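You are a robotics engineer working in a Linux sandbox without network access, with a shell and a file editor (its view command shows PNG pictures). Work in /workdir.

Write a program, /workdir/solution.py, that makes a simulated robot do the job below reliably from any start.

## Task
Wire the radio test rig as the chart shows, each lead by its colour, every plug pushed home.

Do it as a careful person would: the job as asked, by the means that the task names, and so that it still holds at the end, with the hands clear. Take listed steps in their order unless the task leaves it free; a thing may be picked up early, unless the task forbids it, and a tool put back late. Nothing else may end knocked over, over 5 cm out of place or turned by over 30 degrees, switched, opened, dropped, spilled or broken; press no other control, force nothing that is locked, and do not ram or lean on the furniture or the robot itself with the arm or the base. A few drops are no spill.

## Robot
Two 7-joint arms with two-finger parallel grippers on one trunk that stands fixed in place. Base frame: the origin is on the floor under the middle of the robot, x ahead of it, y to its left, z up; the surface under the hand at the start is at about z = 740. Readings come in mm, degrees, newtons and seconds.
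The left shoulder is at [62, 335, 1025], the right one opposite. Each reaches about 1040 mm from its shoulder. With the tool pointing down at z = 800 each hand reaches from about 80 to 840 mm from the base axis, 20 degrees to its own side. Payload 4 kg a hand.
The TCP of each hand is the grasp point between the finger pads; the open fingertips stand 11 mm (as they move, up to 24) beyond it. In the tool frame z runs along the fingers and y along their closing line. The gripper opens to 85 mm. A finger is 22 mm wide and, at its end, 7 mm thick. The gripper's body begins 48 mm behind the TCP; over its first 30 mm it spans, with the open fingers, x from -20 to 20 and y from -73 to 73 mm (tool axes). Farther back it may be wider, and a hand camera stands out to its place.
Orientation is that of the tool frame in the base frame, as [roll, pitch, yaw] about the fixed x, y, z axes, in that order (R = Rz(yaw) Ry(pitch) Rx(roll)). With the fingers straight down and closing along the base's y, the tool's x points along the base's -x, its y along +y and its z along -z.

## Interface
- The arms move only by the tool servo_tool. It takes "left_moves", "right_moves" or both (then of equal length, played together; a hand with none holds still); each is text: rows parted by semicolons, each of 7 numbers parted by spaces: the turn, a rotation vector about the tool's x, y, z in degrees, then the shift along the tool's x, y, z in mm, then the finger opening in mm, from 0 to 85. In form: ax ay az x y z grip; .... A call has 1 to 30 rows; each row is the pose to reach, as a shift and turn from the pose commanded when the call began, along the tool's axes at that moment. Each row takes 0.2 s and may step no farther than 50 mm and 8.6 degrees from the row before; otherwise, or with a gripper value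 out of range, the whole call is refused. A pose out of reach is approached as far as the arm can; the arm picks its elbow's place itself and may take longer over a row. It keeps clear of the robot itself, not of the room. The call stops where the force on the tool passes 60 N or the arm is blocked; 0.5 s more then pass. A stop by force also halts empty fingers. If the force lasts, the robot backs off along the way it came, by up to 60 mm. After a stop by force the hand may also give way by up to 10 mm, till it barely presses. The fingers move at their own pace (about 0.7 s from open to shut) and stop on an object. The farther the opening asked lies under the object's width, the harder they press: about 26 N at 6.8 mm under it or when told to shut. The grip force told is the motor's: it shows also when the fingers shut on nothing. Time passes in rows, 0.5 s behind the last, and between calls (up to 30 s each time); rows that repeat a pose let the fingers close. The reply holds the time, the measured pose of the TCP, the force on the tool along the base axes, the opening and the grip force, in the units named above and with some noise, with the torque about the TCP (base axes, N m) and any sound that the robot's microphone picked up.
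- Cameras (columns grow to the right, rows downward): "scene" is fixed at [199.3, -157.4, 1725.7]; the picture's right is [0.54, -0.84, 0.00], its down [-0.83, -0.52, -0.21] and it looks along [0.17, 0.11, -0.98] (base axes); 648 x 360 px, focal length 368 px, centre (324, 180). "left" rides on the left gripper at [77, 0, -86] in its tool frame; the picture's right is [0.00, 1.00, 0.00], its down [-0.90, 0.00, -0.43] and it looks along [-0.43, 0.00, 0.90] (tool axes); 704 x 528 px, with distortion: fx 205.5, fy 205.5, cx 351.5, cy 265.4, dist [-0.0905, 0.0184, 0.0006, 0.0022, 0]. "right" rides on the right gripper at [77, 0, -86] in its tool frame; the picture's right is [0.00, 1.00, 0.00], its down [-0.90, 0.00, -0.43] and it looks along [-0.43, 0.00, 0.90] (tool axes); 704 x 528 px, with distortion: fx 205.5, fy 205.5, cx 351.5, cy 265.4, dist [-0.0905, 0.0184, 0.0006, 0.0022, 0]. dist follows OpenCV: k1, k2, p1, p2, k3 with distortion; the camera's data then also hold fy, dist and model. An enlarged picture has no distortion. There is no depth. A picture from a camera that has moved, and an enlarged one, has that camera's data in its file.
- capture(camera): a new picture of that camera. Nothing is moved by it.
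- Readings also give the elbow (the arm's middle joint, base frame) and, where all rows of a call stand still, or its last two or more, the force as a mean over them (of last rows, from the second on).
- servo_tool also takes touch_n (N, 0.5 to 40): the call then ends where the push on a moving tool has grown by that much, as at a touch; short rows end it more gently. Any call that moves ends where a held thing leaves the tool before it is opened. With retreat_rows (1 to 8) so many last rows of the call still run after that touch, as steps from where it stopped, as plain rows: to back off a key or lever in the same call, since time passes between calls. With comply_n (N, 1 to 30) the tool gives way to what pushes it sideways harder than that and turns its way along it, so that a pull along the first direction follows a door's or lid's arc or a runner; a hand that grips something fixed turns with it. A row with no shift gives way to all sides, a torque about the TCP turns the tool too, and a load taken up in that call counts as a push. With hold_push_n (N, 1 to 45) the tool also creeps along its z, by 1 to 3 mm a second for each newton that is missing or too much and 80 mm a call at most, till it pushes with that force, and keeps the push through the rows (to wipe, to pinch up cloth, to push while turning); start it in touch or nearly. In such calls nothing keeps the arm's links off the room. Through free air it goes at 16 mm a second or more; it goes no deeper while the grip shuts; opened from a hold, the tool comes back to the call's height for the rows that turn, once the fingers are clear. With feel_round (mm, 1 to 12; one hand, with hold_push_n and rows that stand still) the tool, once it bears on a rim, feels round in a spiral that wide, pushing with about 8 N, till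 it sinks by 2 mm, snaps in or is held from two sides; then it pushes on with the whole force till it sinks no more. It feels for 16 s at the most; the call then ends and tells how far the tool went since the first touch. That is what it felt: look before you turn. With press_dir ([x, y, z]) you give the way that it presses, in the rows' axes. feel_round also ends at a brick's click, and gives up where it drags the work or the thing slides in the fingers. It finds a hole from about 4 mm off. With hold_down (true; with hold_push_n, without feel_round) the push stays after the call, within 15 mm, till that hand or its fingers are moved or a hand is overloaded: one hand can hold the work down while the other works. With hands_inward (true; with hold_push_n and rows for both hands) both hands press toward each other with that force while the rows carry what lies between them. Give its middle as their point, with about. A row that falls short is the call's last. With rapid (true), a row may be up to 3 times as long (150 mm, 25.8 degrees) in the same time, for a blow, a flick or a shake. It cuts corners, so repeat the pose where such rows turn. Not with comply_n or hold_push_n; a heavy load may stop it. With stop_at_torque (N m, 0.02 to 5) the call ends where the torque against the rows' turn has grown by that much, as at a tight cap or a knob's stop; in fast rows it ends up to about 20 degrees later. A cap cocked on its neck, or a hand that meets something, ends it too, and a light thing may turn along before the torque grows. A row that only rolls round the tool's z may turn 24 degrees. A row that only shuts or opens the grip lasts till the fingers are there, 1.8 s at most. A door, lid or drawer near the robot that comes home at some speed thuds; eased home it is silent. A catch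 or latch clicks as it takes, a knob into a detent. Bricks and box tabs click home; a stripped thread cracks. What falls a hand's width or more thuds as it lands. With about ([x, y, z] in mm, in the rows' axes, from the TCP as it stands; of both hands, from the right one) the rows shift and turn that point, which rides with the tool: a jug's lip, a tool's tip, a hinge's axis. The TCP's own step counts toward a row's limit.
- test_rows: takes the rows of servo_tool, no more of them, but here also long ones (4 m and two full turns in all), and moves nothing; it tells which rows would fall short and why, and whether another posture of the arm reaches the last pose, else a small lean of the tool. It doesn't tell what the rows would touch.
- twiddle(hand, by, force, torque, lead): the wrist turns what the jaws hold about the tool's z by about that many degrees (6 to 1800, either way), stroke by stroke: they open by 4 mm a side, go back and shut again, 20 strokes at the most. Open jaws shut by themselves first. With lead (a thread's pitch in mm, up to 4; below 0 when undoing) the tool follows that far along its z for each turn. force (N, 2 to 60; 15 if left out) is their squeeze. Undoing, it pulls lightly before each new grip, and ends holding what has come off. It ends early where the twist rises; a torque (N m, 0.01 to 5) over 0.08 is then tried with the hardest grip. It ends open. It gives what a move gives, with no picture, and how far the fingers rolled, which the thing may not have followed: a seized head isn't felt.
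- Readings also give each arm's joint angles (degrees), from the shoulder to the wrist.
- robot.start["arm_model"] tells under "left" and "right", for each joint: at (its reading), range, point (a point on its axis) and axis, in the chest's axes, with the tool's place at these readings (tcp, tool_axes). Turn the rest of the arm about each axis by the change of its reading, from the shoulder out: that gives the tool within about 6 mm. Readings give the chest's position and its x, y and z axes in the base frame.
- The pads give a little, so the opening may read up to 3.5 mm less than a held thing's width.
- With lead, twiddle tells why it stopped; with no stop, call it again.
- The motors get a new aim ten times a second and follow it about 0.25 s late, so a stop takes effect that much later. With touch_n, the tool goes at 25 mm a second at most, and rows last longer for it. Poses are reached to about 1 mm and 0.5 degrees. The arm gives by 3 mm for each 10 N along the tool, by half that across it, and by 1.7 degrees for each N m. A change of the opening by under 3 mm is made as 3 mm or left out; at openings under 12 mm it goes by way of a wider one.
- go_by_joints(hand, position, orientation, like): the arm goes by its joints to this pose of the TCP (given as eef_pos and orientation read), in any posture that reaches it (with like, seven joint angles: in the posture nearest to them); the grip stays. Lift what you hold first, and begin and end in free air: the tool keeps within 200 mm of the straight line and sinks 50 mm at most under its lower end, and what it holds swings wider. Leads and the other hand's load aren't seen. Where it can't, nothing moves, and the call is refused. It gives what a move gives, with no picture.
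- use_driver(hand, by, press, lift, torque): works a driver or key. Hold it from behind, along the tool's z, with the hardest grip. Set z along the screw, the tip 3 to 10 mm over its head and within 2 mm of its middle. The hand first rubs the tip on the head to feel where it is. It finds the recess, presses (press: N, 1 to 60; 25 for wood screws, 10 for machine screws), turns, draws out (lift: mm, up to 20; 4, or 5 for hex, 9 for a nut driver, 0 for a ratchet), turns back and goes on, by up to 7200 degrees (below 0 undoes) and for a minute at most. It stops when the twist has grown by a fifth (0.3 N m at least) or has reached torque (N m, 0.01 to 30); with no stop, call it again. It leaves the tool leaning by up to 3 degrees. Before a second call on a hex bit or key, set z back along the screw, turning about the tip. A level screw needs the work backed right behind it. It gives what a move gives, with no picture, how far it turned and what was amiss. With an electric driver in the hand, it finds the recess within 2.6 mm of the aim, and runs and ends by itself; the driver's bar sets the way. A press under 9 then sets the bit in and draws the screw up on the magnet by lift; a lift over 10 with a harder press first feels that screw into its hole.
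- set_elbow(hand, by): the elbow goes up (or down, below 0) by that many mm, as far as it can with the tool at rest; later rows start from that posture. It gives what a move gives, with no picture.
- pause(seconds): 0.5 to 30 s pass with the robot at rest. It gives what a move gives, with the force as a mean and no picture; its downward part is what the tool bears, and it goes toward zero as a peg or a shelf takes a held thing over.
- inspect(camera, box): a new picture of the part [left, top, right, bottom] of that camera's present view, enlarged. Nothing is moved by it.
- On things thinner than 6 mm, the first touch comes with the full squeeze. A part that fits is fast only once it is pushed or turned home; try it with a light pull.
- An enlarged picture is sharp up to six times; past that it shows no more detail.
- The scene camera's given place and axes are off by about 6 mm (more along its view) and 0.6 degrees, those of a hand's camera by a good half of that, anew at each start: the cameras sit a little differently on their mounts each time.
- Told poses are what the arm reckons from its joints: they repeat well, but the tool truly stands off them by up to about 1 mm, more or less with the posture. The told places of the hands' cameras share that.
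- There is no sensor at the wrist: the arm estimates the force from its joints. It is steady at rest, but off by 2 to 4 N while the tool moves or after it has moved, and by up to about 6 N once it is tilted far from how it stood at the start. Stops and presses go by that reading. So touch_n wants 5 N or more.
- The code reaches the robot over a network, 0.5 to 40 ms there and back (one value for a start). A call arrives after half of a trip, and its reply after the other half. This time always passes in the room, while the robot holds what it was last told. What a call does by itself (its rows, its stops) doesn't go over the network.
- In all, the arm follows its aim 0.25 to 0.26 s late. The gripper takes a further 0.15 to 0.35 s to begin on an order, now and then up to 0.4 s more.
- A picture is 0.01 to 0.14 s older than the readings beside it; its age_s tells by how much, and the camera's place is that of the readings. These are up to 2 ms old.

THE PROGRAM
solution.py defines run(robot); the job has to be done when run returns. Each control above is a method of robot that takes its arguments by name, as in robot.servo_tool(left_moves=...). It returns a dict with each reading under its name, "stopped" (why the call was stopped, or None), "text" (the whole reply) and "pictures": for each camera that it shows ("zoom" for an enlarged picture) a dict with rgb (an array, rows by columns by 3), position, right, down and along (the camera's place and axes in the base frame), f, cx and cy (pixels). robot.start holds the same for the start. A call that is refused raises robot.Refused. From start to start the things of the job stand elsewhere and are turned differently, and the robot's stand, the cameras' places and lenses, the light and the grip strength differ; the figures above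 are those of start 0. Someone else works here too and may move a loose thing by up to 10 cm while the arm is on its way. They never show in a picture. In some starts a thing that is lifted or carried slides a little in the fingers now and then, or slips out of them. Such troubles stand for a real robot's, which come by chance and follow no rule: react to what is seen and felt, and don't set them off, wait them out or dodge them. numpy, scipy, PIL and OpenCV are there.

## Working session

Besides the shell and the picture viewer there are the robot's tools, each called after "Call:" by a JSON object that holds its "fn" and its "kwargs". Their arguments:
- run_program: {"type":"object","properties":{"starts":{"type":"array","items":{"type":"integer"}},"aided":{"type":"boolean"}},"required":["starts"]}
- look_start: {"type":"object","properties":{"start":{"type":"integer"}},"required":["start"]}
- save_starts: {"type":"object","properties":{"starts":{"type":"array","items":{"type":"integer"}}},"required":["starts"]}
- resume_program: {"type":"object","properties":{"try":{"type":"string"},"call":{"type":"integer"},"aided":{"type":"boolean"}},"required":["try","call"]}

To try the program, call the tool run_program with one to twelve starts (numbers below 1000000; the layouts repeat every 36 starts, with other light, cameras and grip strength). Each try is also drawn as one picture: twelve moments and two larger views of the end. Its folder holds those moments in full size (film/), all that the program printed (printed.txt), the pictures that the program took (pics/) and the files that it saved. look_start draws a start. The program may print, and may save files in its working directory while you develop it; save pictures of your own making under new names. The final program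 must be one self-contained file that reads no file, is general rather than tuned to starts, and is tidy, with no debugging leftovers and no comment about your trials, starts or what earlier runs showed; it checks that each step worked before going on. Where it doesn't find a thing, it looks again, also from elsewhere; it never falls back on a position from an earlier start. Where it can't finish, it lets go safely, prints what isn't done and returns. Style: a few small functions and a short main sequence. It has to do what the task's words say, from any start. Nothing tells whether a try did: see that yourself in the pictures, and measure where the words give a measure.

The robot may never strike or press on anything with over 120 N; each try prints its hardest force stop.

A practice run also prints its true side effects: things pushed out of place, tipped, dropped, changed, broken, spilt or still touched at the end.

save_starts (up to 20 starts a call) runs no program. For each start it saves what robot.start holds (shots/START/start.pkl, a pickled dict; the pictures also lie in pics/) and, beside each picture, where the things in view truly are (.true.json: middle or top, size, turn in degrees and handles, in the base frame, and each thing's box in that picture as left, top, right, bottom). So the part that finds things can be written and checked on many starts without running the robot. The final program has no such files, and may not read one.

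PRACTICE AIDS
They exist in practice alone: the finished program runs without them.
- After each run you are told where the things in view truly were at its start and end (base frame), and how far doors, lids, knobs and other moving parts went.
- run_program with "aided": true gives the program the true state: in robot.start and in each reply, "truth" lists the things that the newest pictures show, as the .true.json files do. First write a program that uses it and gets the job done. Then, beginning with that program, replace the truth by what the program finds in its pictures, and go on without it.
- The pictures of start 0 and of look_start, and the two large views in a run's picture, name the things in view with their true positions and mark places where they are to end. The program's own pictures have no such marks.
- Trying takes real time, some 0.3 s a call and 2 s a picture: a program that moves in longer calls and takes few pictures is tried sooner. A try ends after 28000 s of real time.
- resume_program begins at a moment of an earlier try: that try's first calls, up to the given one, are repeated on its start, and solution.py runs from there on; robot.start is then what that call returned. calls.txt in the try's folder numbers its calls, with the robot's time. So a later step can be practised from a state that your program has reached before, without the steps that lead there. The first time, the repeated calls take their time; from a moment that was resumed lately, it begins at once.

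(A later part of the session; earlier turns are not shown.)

```bash
cd /workdir; grep -v "seen\|^cal " runs/012_start5/log.txt | cut -c1-230
```

```text
rig 0.66 [517.  -50.5 767. ] 0.0
calibrated right [ 2.23  0.14 -1.87  0.04 -0.19 -0.31] [514.33 -50.03 766.95] 0.04 rms 0.21 9
   mv left time_s: 77.7 [ 461.5 -205.1  855. ] short 3.55 F [-0.1 -0.2  0.2] w 85.1 None []
calibrated left [ 0.41 -3.12  2.05 -0.27  0.03 -0.16] [513.44 -48.5  767.22] 0.3 rms 0.3 9
PLAN yellow 1 right 8 time_s: 85.7
  close 0.63 1.0 [-0.4 -1.   0. ] [ 0.   0.  -0.7]
  grip 12.1 [0.  0.2 1.1] 36.1 [-1.1  -0.48 -1.16]
  held 0.56 [ 1.6 -0.8 -0. ] [-0.   0.2  0. ] free 0.55 [ 0.4  0.  -0.3] [-0.  -0.2  0. ] w 12.1
  held 0.57 [ 0.  0. -0.] [ 0.  0. -0.] free 0.56 [ 1.5  0.  -1.3] [ 0.  -0.9  0. ] w 12.1
  socket 0.9 [-0.   -0.12 -0.19] short [-0.59 -0.69 -0.48]
   mv right time_s: 113.8 [507.2  18.1 790.2] short 10.21 F [-14.3  -2.7   6.7] w 12.1 None ['heard: snap']
  push True [ 1.23 -0.16 -1.24] [-14.3  -2.7   6.7]
  seated 0.62 [0.46 0.26 0.  ]
PLAN yellow ELEVATOR right 14 time_s: 120.6
  close 0.63 0.97 [-0.1 -0.9  0. ] [ 0.   0.  -0.9]
  grip 12.1 [ 0.7 -0.2  1.8] 37.0 [-0.83 -0.61 -0.83]
  held 0.56 [ 1.  -0.7 -0.1] [ 0.   0.4 -0. ] free 0.55 [ 1.3  0.  -1. ] [-0.  -0.7 -0. ] w 12.1
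  held 0.59 [0.1 0.  0. ] [-0.  -0.1  0. ] free 0.59 [ 0.7 -0.1 -0.5] [-0.  -0.5  0. ] w 12.1
  socket 0.91 [-0.    0.16  0.17] short [-0.7  -0.59 -1.6 ]
   mv right time_s: 150.0 [505.1 125.8 790.3] short 10.28 F [-16.6  -5.5   5.8] w 12.1 None ['heard: snap']
  push True [ 1.22 -0.27 -0.76] [-16.6  -5.5   5.8]
  seated 0.62 [0.65 0.21 0.  ]
   mv right time_s: 157.6 [ 349.4  -90.2 1036.9] short 138.44 F [1.3 0.1 0. ] w 85.1 None []
PLAN orange GEAR right 8 time_s: 157.6
   mv right time_s: 166.4 [ 471.  -233.9  817.8] short 139.98 F [1.3 1.2 4.2] w 11.5 stopped in row 9 (right hand): the force on the tool passed its limit at 86 N (the readings are from after the stop); the commanded pose is now t
  close 0.57 0.99 [0.  0.8 0. ] [0.  0.  0.2]
   mv right time_s: 168.6 [ 471.3 -233.3  783.8] short 1.38 F [ 1.2 -0.5  0.2] w 20.3 None ['stops so far: 1, the hardest at 86 N']
   mv right time_s: 169.9 [ 471.3 -233.3  767.8] short 1.07 F [1.  0.3 0.4] w 20.3 None ['stops so far: 1, the hardest at 86 N']
   mv right time_s: 171.2 [ 471.3 -233.3  767.8] short 1.07 F [0.9 0.4 0.4] w 12.1 None ['stops so far: 1, the hardest at 86 N']
  grip 12.1 [0.9 0.4 0.4] 37.2 [-0.76  0.75  0.04]
  held 0.52 [ 0.8 -0.8 -0.2] [-0.   0.8  0. ] free 0.51 [ 1.7  0.  -1.5] [ 0.  -1.1 -0. ] w 12.1
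   mv right time_s: 173.7 [ 471.3 -233.3  817.8] short 1.57 F [ 1.3  0.6 -0.8] w 12.1 None ['stops so far: 1, the hardest at 86 N']
   mv right time_s: 174.9 [ 476.  -224.3  815.1] short 0.86 F [0.4 0.6 0.8] w 12.1 None ['stops so far: 1, the hardest at 86 N']
   mv right time_s: 176.4 [ 476.  -224.3  790.1] short 0.69 F [ 1.  -0.1  0.8] w 12.1 None ['stops so far: 1, the hardest at 86 N']
  held 0.57 [-0.  0.  0.] [ 0. -0.  0.] free 0.55 [ 3.   0.  -2.6] [ 0.  -1.8  0. ] w 12.1
  socket 0.92 [-0.    0.39  0.27] short [-0.68  0.11 -0.01]
   mv right time_s: 178.5 [ 484.  -223.9  790.1] short 1.13 F [ 0.7  0.2 -0.1] w 12.1 None ['stops so far: 1, the hardest at 86 N']
   mv right time_s: 181.2 [ 508.  -223.9  790.1] short 10.82 F [-3.5 -0.5  1.2] w 12.1 stopped in row 10 (right hand): the force on the tool changed by as much as was asked; the commanded pose now lies on the row's line, as far al
  push True [ 0.88 -0.4  -0.35] [-3.5 -0.5  1.2]
   mv right time_s: 182.0 [ 497.2 -224.2  790. ] short 0.47 F [-3.7 -0.5  0.6] w 12.1 None ['stops so far: 1, the hardest at 86 N']
   mv right time_s: 183.8 [ 497.2 -224.2  790. ] short 0.41 F [0.6 0.3 0.3] w 16.7 None ['stops so far: 1, the hardest at 86 N']
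   mv right time_s: 185.6 [ 497.2 -224.2  840. ] short 0.97 F [ 0.4  0.7 -0.7] w 16.7 None ['stops so far: 1, the hardest at 86 N']
  seated 0.63 [0.7  0.26 0.  ]
   mv right time_s: 188.8 [ 349.4  -90.2 1036.9] short 48.78 F [1.5 0.4 0.5] w 85.1 None ['stops so far: 1, the hardest at 86 N']
PLAN orange 6 right 8 time_s: 188.8
   mv right time_s: 203.3 [ 484.9 -194.5  817.8] short 28.15 F [-37.4   9.3  43.1] w 21.2 None ['stops so far: 1, the hardest at 86 N']
  close 0.61 0.82 [-0.7 -1.2  0. ] [ 0.   0.  -1.2]
   mv right time_s: 205.8 [ 483.9 -195.1  783.8] short 30.28 F [-3.  -0.3  4.5] w 19.6 stopped in row 1 (right hand): the force on the tool passed its limit at 76 N (the readings are from after the stop); the commanded pose is now
   mv right time_s: 206.9 [ 483.9 -195.1  767.8] short 41.77 F [-0.5  0.5  2. ] w 20.0 stopped in row 3 (right hand): the force on the tool changed by as much as was asked; the commanded pose now lies on the row's line, as far alo
TROUBLE the fingers met something beside the plug
   mv right time_s: 207.6 [ 503.8 -210.1  801.3] short 0.3 F [-1.3 -1.4  1.5] w 19.6 None ['stops so far: 2, the hardest at 86 N']
   mv right time_s: 208.8 [ 503.8 -210.1  840. ] short 1.29 F [0.3 1.  0.6] w 20.0 None ['stops so far: 2, the hardest at 86 N']
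   mv right time_s: 211.4 [ 349.4  -90.2 1036.9] short 43.67 F [ 0.6 -0.1  0.3] w 85.1 None ['stops so far: 2, the hardest at 86 N']
PLAN orange 6 right 8 time_s: 211.4
   mv right time_s: 227.9 [ 498.1 -198.5  817.8] short 20.64 F [-22.    6.9  43.1] w 17.6 None ['stops so far: 2, the hardest at 86 N']
  close 0.31 -0.22 [-3.4  2.4  0. ] [0.  0.  3.5]
TROUBLE the orange plug is no longer where it lay
   mv right time_s: 229.8 [ 498.1 -198.5  817.8] short 21.47 F [-21.7   6.1  44.9] w 13.1 None ['stops so far: 2, the hardest at 86 N']
   mv right time_s: 231.5 [ 498.1 -198.5  840. ] short 36.15 F [ 0.3 -0.2  1.1] w 19.6 stopped in row 2 (right hand): the held thing left the tool; the commanded pose is now the measured one ['stops so far: 2, the hardest at 86 N'
   mv right time_s: 236.6 [ 349.4  -90.2 1036.9] short 0.53 F [1.4 0.6 0.3] w 85.1 None ['stops so far: 2, the hardest at 86 N']
PLAN orange 6 right 8 time_s: 236.6
   mv right time_s: 248.4 [ 497.4 -199.4  817.8] short 1.14 F [0.3 0.4 0.6] w 20.0 None ['stops so far: 2, the hardest at 86 N']
  close 0.35 0.29 [1.9 0.5 0. ] [0.  0.  0.5]
TROUBLE the orange plug is no longer where it lay
   mv right time_s: 249.7 [ 497.4 -199.4  817.8] short 1.1 F [0.2 0.5 0.7] w 20.0 None ['stops so far: 2, the hardest at 86 N']
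   mv right time_s: 250.7 [ 497.4 -199.4  840. ] short 0.95 F [ 0.4  0.4 -0.1] w 20.0 None ['stops so far: 2, the hardest at 86 N']
   mv right time_s: 255.6 [ 349.4  -90.2 1036.9] short 0.57 F [1.  0.1 0.6] w 85.1 None ['stops so far: 2, the hardest at 86 N']
PLAN orange 6 right 8 time_s: 255.6
   mv right time_s: 267.6 [ 498.1 -198.6  817.8] short 0.84 F [0.5 0.2 0.7] w 20.0 None ['stops so far: 2, the hardest at 86 N']
  close 0.34 0.34 [ 2.5 -0.1  0. ] [ 0.   0.  -3.3]
TROUBLE the orange plug is no longer where it lay
   mv right time_s: 269.0 [ 498.1 -198.6  817.8] short 0.73 F [0.5 0.3 0.6] w 20.0 None ['stops so far: 2, the hardest at 86 N']
   mv right time_s: 269.9 [ 498.1 -198.6  840. ] short 1.21 F [ 1.  -0.1  0.1] w 20.0 None ['stops so far: 2, the hardest at 86 N']
   mv right time_s: 275.1 [ 349.4  -90.2 1036.9] short 0.89 F [ 1.1 -0.9  0. ] w 84.8 None ['stops so far: 2, the hardest at 86 N']
PLAN orange 6 right 8 time_s: 275.1
   mv right time_s: 283.9 [ 484.3 -194.6  817.8] short 1.16 F [ 1.1 -0.1  0.7] w 20.3 None ['stops so far: 2, the hardest at 86 N']
  close 0.61 0.9 [-0.3 -0.8  0. ] [ 0.   0.  -0.1]
   mv right time_s: 285.3 [ 483.8 -195.2  783.8] short 2.17 F [1.5 0.3 1.1] w 20.3 None ['stops so far: 2, the hardest at 86 N']
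   mv right time_s: 286.6 [ 483.8 -195.2  767.8] short 1.03 F [1.8 0.3 2. ] w 20.3 None ['stops so far: 2, the hardest at 86 N']
   mv right time_s: 288.2 [ 483.8 -195.2  767.8] short 1.0 F [1.6 0.4 2.2] w 12.1 None ['stops so far: 2, the hardest at 86 N']
  grip 12.1 [1.6 0.4 2.2] 36.7 [-0.96 -0.12 -0.26]
  held 0.52 [ 2.3 -0.7 -0. ] [0.  0.2 0. ] free 0.51 [ 1.5  0.1 -1.3] [ 0.  -1.1 -0. ] w 12.1
   mv right time_s: 290.7 [ 483.8 -195.2  817.8] short 0.95 F [ 1.4  0.8 -0.1] w 12.1 None ['stops so far: 2, the hardest at 86 N']
   mv right time_s: 292.0 [ 474.6 -116.9  815.2] short 1.1 F [ 1.4 -0.8  1. ] w 12.1 None ['stops so far: 2, the hardest at 86 N']
   mv right time_s: 293.6 [ 474.6 -116.9  790.2] short 1.5 F [0.8 0.3 0.7] w 12.1 None ['stops so far: 2, the hardest at 86 N']
  held 0.54 [ 0.  -0.1  0. ] [ 0.  -0.1  0. ] free 0.54 [0. 0. 0.] [ 0.  -0.1  0. ] w 12.1
  socket 0.9 [-0.    0.1  -0.05] short [-1.31 -0.71 -0.18]
   mv right time_s: 295.6 [ 482.6 -116.7  790.2] short 1.23 F [0.7 0.1 0.1] w 12.1 None ['stops so far: 2, the hardest at 86 N']
   mv right time_s: 298.2 [ 506.6 -116.7  790.2] short 9.92 F [-14.9  -1.5   4.7] w 12.1 None ['heard: snap', 'stops so far: 2, the hardest at 86 N']
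  push True [ 1.55 -0.21 -1.14] [-14.9  -1.5   4.7]
   mv right time_s: 299.6 [ 496.7 -116.7  789.5] short 0.22 F [ 4.8 -0.9 -0.2] w 12.1 None ['stops so far: 2, the hardest at 86 N']
   mv right time_s: 300.9 [ 496.7 -116.7  789.5] short 1.58 F [1.7 0.1 0.8] w 16.7 None ['stops so far: 2, the hardest at 86 N']
   mv right time_s: 303.4 [ 496.7 -116.7  839.5] short 0.88 F [ 0.8 -0.2  0.4] w 16.7 None ['stops so far: 2, the hardest at 86 N']
  seated 0.62 [0.57 0.33 0.  ]
   mv right time_s: 306.6 [ 349.4  -90.2 1036.9] short 1.04 F [ 1.   0.9 -0.2] w 85.1 None ['stops so far: 2, the hardest at 86 N']
PLAN white THROTTLE right 8 time_s: 306.6
   mv right time_s: 315.0 [ 403.  -254.8  817.8] short 1.46 F [1.1 0.3 1.3] w 20.0 None ['stops so far: 2, the hardest at 86 N']
  close 0.63 1.0 [-1.  -0.4  0. ] [0.  0.  0.6]
   mv right time_s: 316.4 [ 402.  -255.4  783.8] short 0.98 F [0.8 1.2 0.7] w 20.0 None ['stops so far: 2, the hardest at 86 N']
   mv right time_s: 317.8 [ 402.  -255.4  767.8] short 1.9 F [1.6 0.3 0.2] w 20.0 None ['stops so far: 2, the hardest at 86 N']
   mv right time_s: 319.1 [ 402.  -255.4  767.8] short 0.67 F [1.2 0.5 0.1] w 12.1 None ['stops so far: 2, the hardest at 86 N']
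  grip 12.1 [1.2 0.5 0.1] 36.8 [-0.63  0.21  0.04]
  held 0.58 [ 0.2 -0.7 -0.2] [0. 1. 0.] free 0.59 [ 1.3 -0.  -1.1] [ 0.  -0.9  0. ] w 12.1
   mv right time_s: 321.6 [ 402.  -255.4  817.8] short 1.94 F [1.3 0.3 0. ] w 12.1 None ['stops so far: 2, the hardest at 86 N']
   mv right time_s: 323.1 [ 476.4 -169.4  815.1] short 1.37 F [ 0.7 -0.1  0. ] w 12.1 None ['stops so far: 2, the hardest at 86 N']
   mv right time_s: 324.7 [ 476.4 -169.4  790.1] short 0.97 F [0.9 0.3 1.4] w 12.1 None ['stops so far: 2, the hardest at 86 N']
  held 0.56 [-0.   0.1  0. ] [ 0.  -0.1  0. ] free 0.56 [ 1.4 -0.1 -1.2] [-0.  -0.8  0. ] w 12.1
  socket 0.92 [ 0.   -0.05  0.01] short [-0.89 -0.15 -0.37]
   mv right time_s: 326.8 [ 484.4 -169.5  790.1] short 1.37 F [-0.2  0.   0.9] w 12.1 None ['stops so far: 2, the hardest at 86 N']
   mv right time_s: 329.3 [ 508.4 -169.4  790.1] short 11.33 F [-18.    0.    9.6] w 12.1 None ['heard: snap', 'stops so far: 2, the hardest at 86 N']
  push True [ 0.1  -0.12 -0.12] [-18.    0.    9.6]
   mv right time_s: 330.8 [ 497.1 -169.5  790.4] short 0.32 F [ 3.7  0.4 -0.9] w 12.1 None ['stops so far: 2, the hardest at 86 N']
   mv right time_s: 333.1 [ 497.1 -169.5  790.4] short 0.92 F [0.3 0.6 0.6] w 16.7 None ['stops so far: 2, the hardest at 86 N']
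   mv right time_s: 334.8 [ 497.1 -169.5  840.4] short 0.97 F [-0.4  0.3 -0.7] w 16.7 None ['stops so far: 2, the hardest at 86 N']
  seated 0.63 [0.28 0.41 0.  ]
   mv right time_s: 338.0 [ 349.4  -90.2 1036.9] short 0.78 F [ 1.2 -0.5 -1.1] w 84.8 None ['stops so far: 2, the hardest at 86 N']
PLAN white 3 right 8 time_s: 338.0
   mv right time_s: 346.1 [ 410.2 -292.2  817.8] short 1.95 F [ 1.2 -0.2  0.6] w 19.6 None ['stops so far: 2, the hardest at 86 N']
  close 0.65 0.95 [ 0.9 -0.9  0. ] [0.  0.  0.3]
   mv right time_s: 347.6 [ 410.1 -293.6  783.8] short 1.05 F [0.6 0.  1.4] w 19.6 None ['stops so far: 2, the hardest at 86 N']
   mv right time_s: 348.9 [ 410.1 -293.6  767.8] short 1.42 F [-0.3  0.8  0.7] w 19.6 None ['stops so far: 2, the hardest at 86 N']
   mv right time_s: 350.4 [ 410.1 -293.6  767.8] short 1.78 F [-0.1  0.6  0.9] w 12.1 None ['stops so far: 2, the hardest at 86 N']
  grip 12.1 [-0.1  0.6  0.9] 36.5 [-1.49 -0.64  0.74]
  held 0.53 [-0.7 -0.7 -0.3] [0.  1.4 0. ] free 0.53 [ 2.2 -0.2 -1.9] [-0.  -1.4 -0. ] w 12.1
   mv right time_s: 352.9 [ 410.1 -293.6  817.8] short 1.84 F [-0.5  0.1 -1.3] w 12.1 None ['stops so far: 2, the hardest at 86 N']
   mv right time_s: 356.2 [477.  -35.9 815.1] short 0.82 F [ 1.5 -0.7  0.2] w 12.1 None ['stops so far: 2, the hardest at 86 N']
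   mv right time_s: 357.8 [477.  -35.9 790.1] short 1.17 F [1.3 0.4 0.3] w 12.1 None ['stops so far: 2, the hardest at 86 N']
  held 0.55 [ 0.  0. -0.] [0.  0.1 0. ] free 0.55 [ 1.9 -0.1 -1.6] [-0.  -1.4 -0. ] w 12.1
  socket 0.9 [ 0.    0.1  -0.18] short [-1.02 -0.51  0.25]
   mv right time_s: 360.0 [485.  -35.8 790. ] short 0.48 F [ 0.9 -0.5  0. ] w 12.1 None ['stops so far: 2, the hardest at 86 N']
   mv right time_s: 362.6 [509.  -35.8 790. ] short 11.51 F [-17.6  -3.    8. ] w 12.1 None ['heard: snap', 'stops so far: 2, the hardest at 86 N']
  push True [-0.08 -0.47  0.12] [-17.6  -3.    8. ]
   mv right time_s: 363.3 [497.5 -36.2 790.6] short 0.2 F [ 0.9 -0.3 -1.1] w 12.1 None ['stops so far: 2, the hardest at 86 N']
   mv right time_s: 364.4 [497.5 -36.2 790.6] short 0.97 F [ 1.8 -0.4 -0.6] w 16.7 None ['stops so far: 2, the hardest at 86 N']
   mv right time_s: 366.2 [497.5 -36.2 840.6] short 0.6 F [ 2.4  0.3 -1. ] w 16.7 None ['stops so far: 2, the hardest at 86 N']
  seated 0.63 [0.35 0.13 0.  ]
   mv right time_s: 369.4 [ 349.4  -90.2 1036.9] short 0.71 F [ 1.   0.2 -0.7] w 85.1 None ['stops so far: 2, the hardest at 86 N']
PLAN red 5 right 26 time_s: 369.4
   mv right time_s: 379.6 [426.2  64.6 818.3] short 0.7 F [0.8 0.8 0.3] w 19.6 None ['stops so far: 2, the hardest at 86 N']
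  close 0.6 0.8 [-0.5 -1.5  0. ] [ 0.   0.  -0.9]
   mv right time_s: 381.0 [426.   63.5 784.3] short 0.57 F [0.  0.6 1.6] w 19.6 None ['stops so far: 2, the hardest at 86 N']
   mv right time_s: 382.3 [426.   63.5 768.3] short 1.23 F [1.  0.3 1.7] w 19.6 None ['stops so far: 2, the hardest at 86 N']
   mv right time_s: 384.1 [426.   63.5 768.3] short 0.69 F [0.5 0.2 0.7] w 12.1 None ['stops so far: 2, the hardest at 86 N']
  grip 12.1 [0.5 0.2 0.7] 36.3 [-0.59 -0.27 -0.24]
  held 0.52 [ 2.3 -0.9  0.3] [ 0.  -1.6 -0. ] free 0.52 [ 4.4  0.2 -2.2] [-0. -1. -0.] w 12.1
   mv right time_s: 386.4 [426.   63.5 818.3] short 1.01 F [0.5 0.2 0.6] w 12.1 None ['stops so far: 2, the hardest at 86 N']
   mv right time_s: 388.3 [468.  -89.7 816.2] short 1.01 F [1.8 1.5 1.6] w 12.1 None ['stops so far: 2, the hardest at 86 N']
   mv right time_s: 389.9 [468.  -89.7 791.2] short 0.76 F [0.7 0.5 0.8] w 12.1 None ['stops so far: 2, the hardest at 86 N']
  held 0.53 [ 0.  -0.1  0.1] [-0.  -0.7  0. ] free 0.52 [ 0.6 -0.  -0.3] [ 0.  -0.3  0. ] w 12.1
  socket 0.89 [-0.   -0.45  0.07] short [-0.62 -0.29 -0.32]
   mv right time_s: 391.8 [476.3 -90.1 791.4] short 1.15 F [0.2 0.5 0.4] w 12.1 None ['stops so far: 2, the hardest at 86 N']
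   mv right time_s: 394.4 [500.3 -90.1 791.4] short 9.4 F [-15.3  -2.3   5.9] w 12.1 None ['heard: snap', 'stops so far: 2, the hardest at 86 N']
  push True [ 2.15 -0.27 -0.98] [-15.3  -2.3   5.9]
   mv right time_s: 395.1 [490.9 -90.3 790.9] short 0.14 F [ 1.5  1.1 -0.7] w 12.1 None ['stops so far: 2, the hardest at 86 N']
   mv right time_s: 396.5 [490.9 -90.3 790.9] short 0.81 F [ 1.  -0.8  0.4] w 16.7 None ['stops so far: 2, the hardest at 86 N']
   mv right time_s: 398.3 [490.9 -90.3 840.9] short 0.99 F [ 0.4 -0.2  0.2] w 16.7 None ['stops so far: 2, the hardest at 86 N']
  seated 0.59 [0.76 0.46 0.  ]
   mv right time_s: 401.2 [ 349.4  -90.2 1036.9] short 0.43 F [1.4 1.  0.2] w 85.1 None ['stops so far: 2, the hardest at 86 N']
PLAN red BATTERY right 26 time_s: 401.2
   mv right time_s: 408.7 [419.9 102.2 818.3] short 0.73 F [0.3 0.3 0.9] w 20.3 None ['stops so far: 2, the hardest at 86 N']
  close 0.62 0.9 [-0.8 -1.   0. ] [ 0.   0.  -0.5]
   mv right time_s: 410.1 [419.8 101.1 784.3] short 0.55 F [0.5 0.1 1.4] w 20.3 None ['stops so far: 2, the hardest at 86 N']
   mv right time_s: 411.4 [419.8 101.1 768.3] short 0.64 F [0.1 0.8 1.6] w 20.3 None ['stops so far: 2, the hardest at 86 N']
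   mv right time_s: 412.9 [419.8 101.1 768.3] short 1.09 F [0.  0.4 1.2] w 12.1 None ['stops so far: 2, the hardest at 86 N']
  grip 12.1 [0.  0.4 1.2] 37.1 [-0.62  0.29 -0.84]
  held 0.51 [ 0.8 -0.7 -0.2] [ 0.   1.2 -0. ] free 0.51 [ 2.  -0.1 -0.9] [-0.  -0.7 -0. ] w 12.1
   mv right time_s: 415.3 [419.8 101.1 818.3] short 1.11 F [-0.3 -0.3 -0.3] w 12.1 None ['stops so far: 2, the hardest at 86 N']
   mv right time_s: 419.0 [ 468.4 -279.4  815.5] short 1.5 F [ 0.4  0.9 -0.1] w 12.1 None ['stops so far: 2, the hardest at 86 N']
   mv right time_s: 420.6 [ 468.4 -279.4  790.5] short 1.31 F [0.8 0.9 1. ] w 12.1 None ['stops so far: 2, the hardest at 86 N']
  held 0.52 [-0.  -0.1  0.1] [-0.  -0.3 -0. ] free 0.51 [ 1.7 -0.  -0.8] [-0.  -0.6 -0. ] w 12.1
  socket 0.92 [ 0.   -0.24 -0.35] short [-1.14 -0.55  0.32]
   mv right time_s: 422.5 [ 476.6 -279.5  790.6] short 1.35 F [0.4 0.8 0.9] w 12.1 None ['stops so far: 2, the hardest at 86 N']
   mv right time_s: 425.0 [ 500.6 -279.5  790.6] short 10.5 F [-13.9  -0.2   4.8] w 12.1 None ['heard: snap', 'stops so far: 2, the hardest at 86 N']
  push True [ 1.06 -0.22 -0.74] [-13.9  -0.2   4.8]
   mv right time_s: 425.8 [ 490.1 -279.8  790.3] short 0.22 F [ 2.5  1.3 -0.3] w 12.1 None ['stops so far: 2, the hardest at 86 N']
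   mv right time_s: 426.9 [ 490.1 -279.8  790.3] short 1.71 F [1.5 0.3 0.1] w 16.7 None ['stops so far: 2, the hardest at 86 N']
   mv right time_s: 428.6 [ 490.1 -279.8  840.3] short 1.31 F [1.  0.2 0.4] w 16.7 None ['stops so far: 2, the hardest at 86 N']
  seated 0.56 [0.24 0.38 0.  ]
   mv right time_s: 432.1 [ 349.4  -90.2 1036.9] short 0.23 F [1.1 0.  0.7] w 85.1 None ['stops so far: 2, the hardest at 86 N']
PLAN green RUDDER right 2 time_s: 432.1
   mv right time_s: 440.8 [426.4  18.5 818. ] short 0.88 F [ 0.  -0.3 -0.3] w 19.6 None ['stops so far: 2, the hardest at 86 N']
  close 0.53 1.0 [ 0.3 -0.2  0. ] [ 0.   0.  -0.4]
   mv right time_s: 442.2 [426.7  18.5 784. ] short 1.11 F [0.6 0.3 0.9] w 19.6 None ['stops so far: 2, the hardest at 86 N']
   mv right time_s: 443.6 [426.7  18.5 768. ] short 0.73 F [ 0.8 -0.4  0.7] w 19.6 None ['stops so far: 2, the hardest at 86 N']
   mv right time_s: 444.9 [426.7  18.5 768. ] short 0.73 F [ 0.8 -0.3  0.8] w 12.1 None ['stops so far: 2, the hardest at 86 N']
  grip 12.1 [ 0.8 -0.3  0.8] 36.5 [-0.56 -0.27 -0.39]
  held 0.46 [ 0.4 -0.7 -0.1] [-0.   0.4 -0. ] free 0.45 [ 0.6 -0.  -0.7] [-0.  -0.6  0. ] w 12.1
   mv right time_s: 447.4 [426.7  18.5 818. ] short 1.05 F [ 1.5 -0.7  0. ] w 12.1 None ['stops so far: 2, the hardest at 86 N']
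   mv right time_s: 449.1 [478.9  70.6 815.4] short 0.42 F [0.4 0.1 0.7] w 12.1 None ['stops so far: 2, the hardest at 86 N']
   mv right time_s: 450.6 [478.9  70.6 790.4] short 1.55 F [0.7 0.3 1.9] w 12.1 None ['stops so far: 2, the hardest at 86 N']
  held 0.46 [ 0.  0. -0.] [-0.   0.1 -0. ] free 0.45 [ 3.3 -0.1 -3.5] [ 0.  -2.8  0. ] w 12.1
  socket 0.93 [ 0.   -0.17 -0.28] short [-0.76 -0.39 -1.29]
   mv right time_s: 452.7 [486.8  70.4 790.4] short 1.01 F [-0.3  0.1  1.1] w 12.1 None ['stops so far: 2, the hardest at 86 N']
   mv right time_s: 455.2 [510.8  70.4 790.4] short 10.81 F [-15.6  -3.5   6.3] w 12.1 None ['heard: snap', 'stops so far: 2, the hardest at 86 N']
  push True [ 0.64  0.08 -0.64] [-15.6  -3.5   6.3]
   mv right time_s: 456.0 [500.   70.6 790.1] short 0.1 F [-1.1  0.   2.7] w 12.1 None ['stops so far: 2, the hardest at 86 N']
   mv right time_s: 457.4 [500.   70.6 790.1] short 0.59 F [1.1 0.5 0.5] w 16.7 None ['stops so far: 2, the hardest at 86 N']
   mv right time_s: 459.1 [500.   70.6 840.1] short 0.33 F [ 0.2  0.3 -0.2] w 16.7 None ['stops so far: 2, the hardest at 86 N']
  seated 0.56 [0.41 0.4  0.  ]
   mv right time_s: 462.5 [ 349.4  -90.2 1036.9] short 0.37 F [1.4 0.6 0. ] w 84.8 None ['stops so far: 2, the hardest at 86 N']
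PLAN green 4 right 8 time_s: 462.5
   mv right time_s: 469.9 [445.  -11.  817.8] short 1.16 F [0.9 0.  1.2] w 19.6 None ['stops so far: 2, the hardest at 86 N']
  close 0.48 1.0 [ 0.8 -0.4  0. ] [ 0.  0. -1.]
   mv right time_s: 471.7 [445.7 -11.3 783.8] short 0.57 F [1.4 0.4 2. ] w 19.6 None ['stops so far: 2, the hardest at 86 N']
   mv right time_s: 473.0 [445.7 -11.3 767.8] short 2.38 F [1.9 0.  7.2] w 19.6 None ['stops so far: 2, the hardest at 86 N']
   mv right time_s: 474.8 [445.7 -11.3 767.8] short 1.57 F [0.8 1.  7. ] w 12.1 None ['stops so far: 2, the hardest at 86 N']
  grip 12.1 [0.8 1.  7. ] 34.9 [-0.18  0.61  1.44]
  held 0.45 [-2.1 -0.6 -0.4] [-0.   2.3  0. ] free 0.49 [ 5.8 -0.2 -5.1] [ 0.  -3.4  0. ] w 12.1
   mv right time_s: 477.3 [445.7 -11.3 817.8] short 0.82 F [ 1.3  1.8 -1.3] w 12.1 None ['stops so far: 2, the hardest at 86 N']
   mv right time_s: 478.5 [478.1 -62.9 815. ] short 1.46 F [-0.2  0.8  1.4] w 12.1 None ['heard: pop', 'stops so far: 2, the hardest at 86 N']
   mv right time_s: 480.0 [478.1 -62.9 790. ] short 1.66 F [ 0.6 -0.1  1.4] w 12.1 None ['stops so far: 2, the hardest at 86 N']
  held 0.46 [-0.1  0.   0. ] [ 0. -0.  0.] free 0.49 [ 5.9 -0.1 -5.1] [ 0.  -3.2  0. ] w 12.1
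  socket 0.9 [ 0.   -0.17 -0.06] short [-1.15 -0.96 -0.73]
   mv right time_s: 482.2 [486.3 -63.1 790. ] short 0.76 F [ 0.  -0.5  0.6] w 12.1 None ['stops so far: 2, the hardest at 86 N']
   mv right time_s: 484.9 [510.3 -63.1 790. ] short 14.86 F [-3.5  0.5  3.5] w 12.1 stopped in row 10 (right hand): the force on the tool changed by as much as was asked; the commanded pose now lies on the row's line, as far along
  push True [-3.12 -0.08  1.15] [-3.5  0.5  3.5]
   mv right time_s: 485.6 [495.5 -63.1 791.4] short 0.36 F [-3.1  1.3  3.1] w 12.1 None ['stops so far: 2, the hardest at 86 N']
   mv right time_s: 487.1 [495.5 -63.1 791.4] short 0.57 F [-0.6  0.9  2.1] w 17.3 None ['stops so far: 2, the hardest at 86 N']
   mv right time_s: 488.9 [495.5 -63.1 841.4] short 1.58 F [0.8 1.1 1.8] w 16.7 None ['stops so far: 2, the hardest at 86 N']
  seated 0.41 [-1.27  2.81  0.  ]
   mv right time_s: 492.1 [ 349.4  -90.2 1036.9] short 4.09 F [ 0.9 -0.3 -0.3] w 85.1 None ['stops so far: 2, the hardest at 86 N']
PLAN blue AILERON left 8 time_s: 492.1
   mv right time_s: 498.7 [ 400. -320. 1050.] short 4.81 F [-0.2  0.9  0.4] w 85.1 None ['stops so far: 2, the hardest at 86 N']
   mv left time_s: 501.4 [387.3 158.1 817.8] short 2.43 F [0.1 0.3 0.8] w 20.0 None ['stops so far: 2, the hardest at 86 N']
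  close 0.56 1.0 [-1.5  0.4  0. ] [ 0.   0.  -0.9]
   mv left time_s: 502.8 [385.6 158.2 783.8] short 2.27 F [-0.6  1.3  0.1] w 20.0 None ['stops so far: 2, the hardest at 86 N']
   mv left time_s: 504.2 [385.6 158.2 767.8] short 2.09 F [-0.7  0.7  0.6] w 20.0 None ['stops so far: 2, the hardest at 86 N']
   mv left time_s: 505.5 [385.6 158.2 767.8] short 2.09 F [-0.7  0.7  0.6] w 12.1 None ['stops so far: 2, the hardest at 86 N']
  grip 12.1 [-0.7  0.7  0.6] 36.5 [-0.23  1.11 -1.76]
  held 0.45 [ 2.6 -0.   0.2] [ 0.  -1.1 -0. ] free 0.45 [-0.9  0.2  0.8] [-0.   0.6  0. ] w 12.1
   mv left time_s: 507.9 [385.6 158.2 817.8] short 1.99 F [-0.8 -1.  -0.2] w 12.1 None ['stops so far: 2, the hardest at 86 N']
   mv left time_s: 509.3 [472.7 181.3 815.6] short 1.73 F [-0.6 -0.7  0.2] w 12.1 None ['stops so far: 2, the hardest at 86 N']
   mv left time_s: 510.8 [472.7 181.3 790.6] short 2.11 F [0.2 0.4 1.6] w 12.1 None ['stops so far: 2, the hardest at 86 N']
  held 0.52 [-1.3  0.1  0. ] [-0.  -0.1 -0. ] free 0.51 [ 1.2 -0.1 -1. ] [-0.  -0.9 -0. ] w 12.1
  socket 0.89 [ 0.   -0.74  0.31] short [-0.69  1.37 -1.45]
   mv left time_s: 512.9 [482.  180.5 790.7] short 2.07 F [-0.4  0.   1.1] w 12.1 None ['stops so far: 2, the hardest at 86 N']
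   mv left time_s: 515.5 [506.  180.6 790.7] short 9.2 F [-19.2  -1.8   5.3] w 12.1 None ['heard: snap', 'stops so far: 2, the hardest at 86 N']
  push True [ 2.4   0.12 -1.51] [-19.2  -1.8   5.3]
   mv left time_s: 516.2 [496.9 180.7 789.5] short 0.22 F [-0.1 -2.5  3.9] w 12.1 None ['stops so far: 2, the hardest at 86 N']
   mv left time_s: 517.8 [496.9 180.7 789.5] short 2.26 F [-0.2 -1.7  0.3] w 16.7 None ['stops so far: 2, the hardest at 86 N']
   mv left time_s: 519.6 [496.9 180.7 839.5] short 2.38 F [-0.5  0.5  1.3] w 16.7 None ['stops so far: 2, the hardest at 86 N']
  seated 0.61 [0.88 0.17 0.  ]
   mv left time_s: 522.9 [ 348.2   -9.4 1037.2] short 1.93 F [ 0.   0.9 -0.4] w 84.8 None ['stops so far: 2, the hardest at 86 N']
PLAN blue 2 left 8 time_s: 522.9
   mv left time_s: 529.0 [386.9 234.4 817.8] short 1.9 F [-1.4  0.6  1.1] w 20.0 None ['stops so far: 2, the hardest at 86 N']
  close 0.56 1.0 [-0.2 -0.1  0. ] [0.  0.  0.3]
   mv left time_s: 530.4 [387.  234.  783.8] short 2.42 F [-1.3 -0.1  0.1] w 20.0 None ['stops so far: 2, the hardest at 86 N']
   mv left time_s: 531.7 [387.  234.  767.8] short 1.84 F [-0.4  0.  -0.3] w 20.0 None ['stops so far: 2, the hardest at 86 N']
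   mv left time_s: 533.1 [387.  234.  767.8] short 1.76 F [-0.4 -0.1 -0.2] w 12.1 None ['stops so far: 2, the hardest at 86 N']
  grip 12.1 [-0.4 -0.1 -0.2] 36.1 [-0.59  0.95 -1.36]
  held 0.47 [1.1 0.1 0. ] [ 0.  0. -0.] free 0.47 [ 1.8  0.  -1.5] [-0.  -0.8 -0. ] w 12.1
   mv left time_s: 535.6 [387.  234.  817.8] short 1.27 F [-1.4  0.4 -1.5] w 12.1 None ['stops so far: 2, the hardest at 86 N']
   mv left time_s: 538.3 [474.7  -8.3 815.5] short 2.69 F [-0.6 -1.3  0.1] w 12.1 None ['stops so far: 2, the hardest at 86 N']
   mv left time_s: 539.9 [474.7  -8.3 790.5] short 2.54 F [-0.1 -1.9  0.8] w 12.1 None ['stops so far: 2, the hardest at 86 N']
  held 0.49 [-0.1 -0.1  0.1] [-0.  -0.6  0. ] free 0.5 [-1.4  0.1  1.2] [ 0.   0.9 -0. ] w 12.1
  socket 0.89 [-0.    0.17 -0.4 ] short [-0.92  1.44 -1.88]
   mv left time_s: 542.0 [483.1  -8.  790.6] short 2.66 F [-0.4 -1.6  0.5] w 12.1 None ['stops so far: 2, the hardest at 86 N']
   mv left time_s: 544.4 [507.1  -7.9 790.6] short 17.55 F [-3.2 -0.4  1.2] w 12.1 stopped in row 9 (left hand): the force on the tool changed by as much as was asked; the commanded pose now lies on the row's line, as far along as
  push False [-5.68  1.05 -2.71] [-3.2 -0.4  1.2]
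   mv left time_s: 545.1 [489.7  -7.2 788.1] short 0.76 F [-3.3 -1.9 -1.1] w 12.1 None ['stops so far: 2, the hardest at 86 N']
  held 0.54 [0.1 0.  0.2] [-0.  -0.9  0. ] free 0.53 [ 1.6 -0.  -1.1] [-0.  -2.4  0. ] w 12.1
   mv left time_s: 548.2 [455.1  -8.2 790.6] short 1.26 F [ 0.9 -0.8 -0.4] w 12.1 None ['stops so far: 2, the hardest at 86 N']
   mv left time_s: 549.5 [455.1  -8.2 770.6] short 1.65 F [ 0.1 -0.6 -0.4] w 12.1 None ['stops so far: 2, the hardest at 86 N']
TROUBLE the plug did not go home
   mv left time_s: 550.6 [455.1  -8.2 770.6] short 1.43 F [ 0.1 -0.3 -0.2] w 20.0 None ['stops so far: 2, the hardest at 86 N']
   mv left time_s: 552.2 [455.1  -8.2 840. ] short 0.49 F [ 0.2 -0.8  0.2] w 20.0 None ['stops so far: 2, the hardest at 86 N']
   mv left time_s: 554.5 [ 348.2   -9.4 1037.2] short 3.33 F [ 0.5  0.9 -0.7] w 85.1 None ['stops so far: 2, the hardest at 86 N']
PLAN blue 2 left 8 time_s: 554.5
   mv left time_s: 560.2 [460.8  -2.1 817.8] short 0.97 F [-0.1 -0.3 -1.1] w 20.0 None ['stops so far: 2, the hardest at 86 N']
  close 0.42 0.9 [-0.4 -0.3  0. ] [ 0.   0.  -0.5]
   mv left time_s: 561.6 [460.4  -2.  783.8] short 1.51 F [ 1.3 -1.4  0.5] w 20.0 None ['stops so far: 2, the hardest at 86 N']
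   mv left time_s: 563.0 [460.4  -2.  767.8] short 1.1 F [-0.3 -1.7  0. ] w 19.6 None ['stops so far: 2, the hardest at 86 N']
   mv left time_s: 564.3 [460.4  -2.  767.8] short 1.18 F [-0.6 -1.9  0.2] w 12.4 None ['stops so far: 2, the hardest at 86 N']
  grip 12.4 [-0.6 -1.9  0.2] 36.8 [ 1.01  0.61 -0.06]
  held 0.46 [-0.5  0.  -1. ] [0.  5.4 0. ] free 0.46 [ 1.8  0.  -1.4] [-0.  -0.7 -0. ] w 12.4
   mv left time_s: 566.8 [460.4  -2.  817.8] short 0.99 F [-0.6  0.3  1.6] w 12.4 None ['stops so far: 2, the hardest at 86 N']
   mv left time_s: 568.3 [474.1  -8.2 814.8] short 0.68 F [-0.8 -0.5  0.2] w 12.4 None ['stops so far: 2, the hardest at 86 N']
   mv left time_s: 569.8 [474.1  -8.2 789.8] short 0.91 F [ 0.6 -1.   1.8] w 12.4 None ['stops so far: 2, the hardest at 86 N']
  held 0.47 [ 0.   0.1 -0. ] [0.  0.2 0. ] free 0.48 [ 3.3 -0.  -2.5] [ 0.  -1.7 -0. ] w 12.4
  socket 0.87 [-0.   -0.13 -0.35] short [0.81 0.41 0.02]
   mv left time_s: 571.9 [482.   -8.4 789.8] short 0.85 F [-0.4  0.4  1.5] w 12.4 None ['stops so far: 2, the hardest at 86 N']
   mv left time_s: 574.4 [506.   -8.3 789.8] short 9.65 F [-19.2   2.9   2.9] w 12.1 None ['heard: snap', 'stops so far: 2, the hardest at 86 N']
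  push True [ 2.04  0.06 -1.48] [-19.2   2.9   2.9]
   mv left time_s: 575.1 [496.4  -8.2 788.6] short 0.37 F [-2.  -1.2 -1.4] w 12.1 None ['stops so far: 2, the hardest at 86 N']
   mv left time_s: 576.3 [496.4  -8.2 788.6] short 0.45 F [ 0.4  0.4 -0.1] w 16.7 None ['stops so far: 2, the hardest at 86 N']
   mv left time_s: 578.0 [496.4  -8.2 838.6] short 0.94 F [ 0.1 -0.3 -2.4] w 16.7 None ['stops so far: 2, the hardest at 86 N']
  seated 0.62 [ 0.3  -0.19  0.  ]
   mv left time_s: 581.6 [ 400.  320. 1050.] short 3.34 F [-0.6  0.4 -1.2] w 16.7 None ['stops so far: 2, the hardest at 86 N']
   mv right time_s: 582.3 [ 400. -320. 1050.] short 4.83 F [0.3 1.1 1. ] w 85.1 None ['stops so far: 2, the hardest at 86 N']
```

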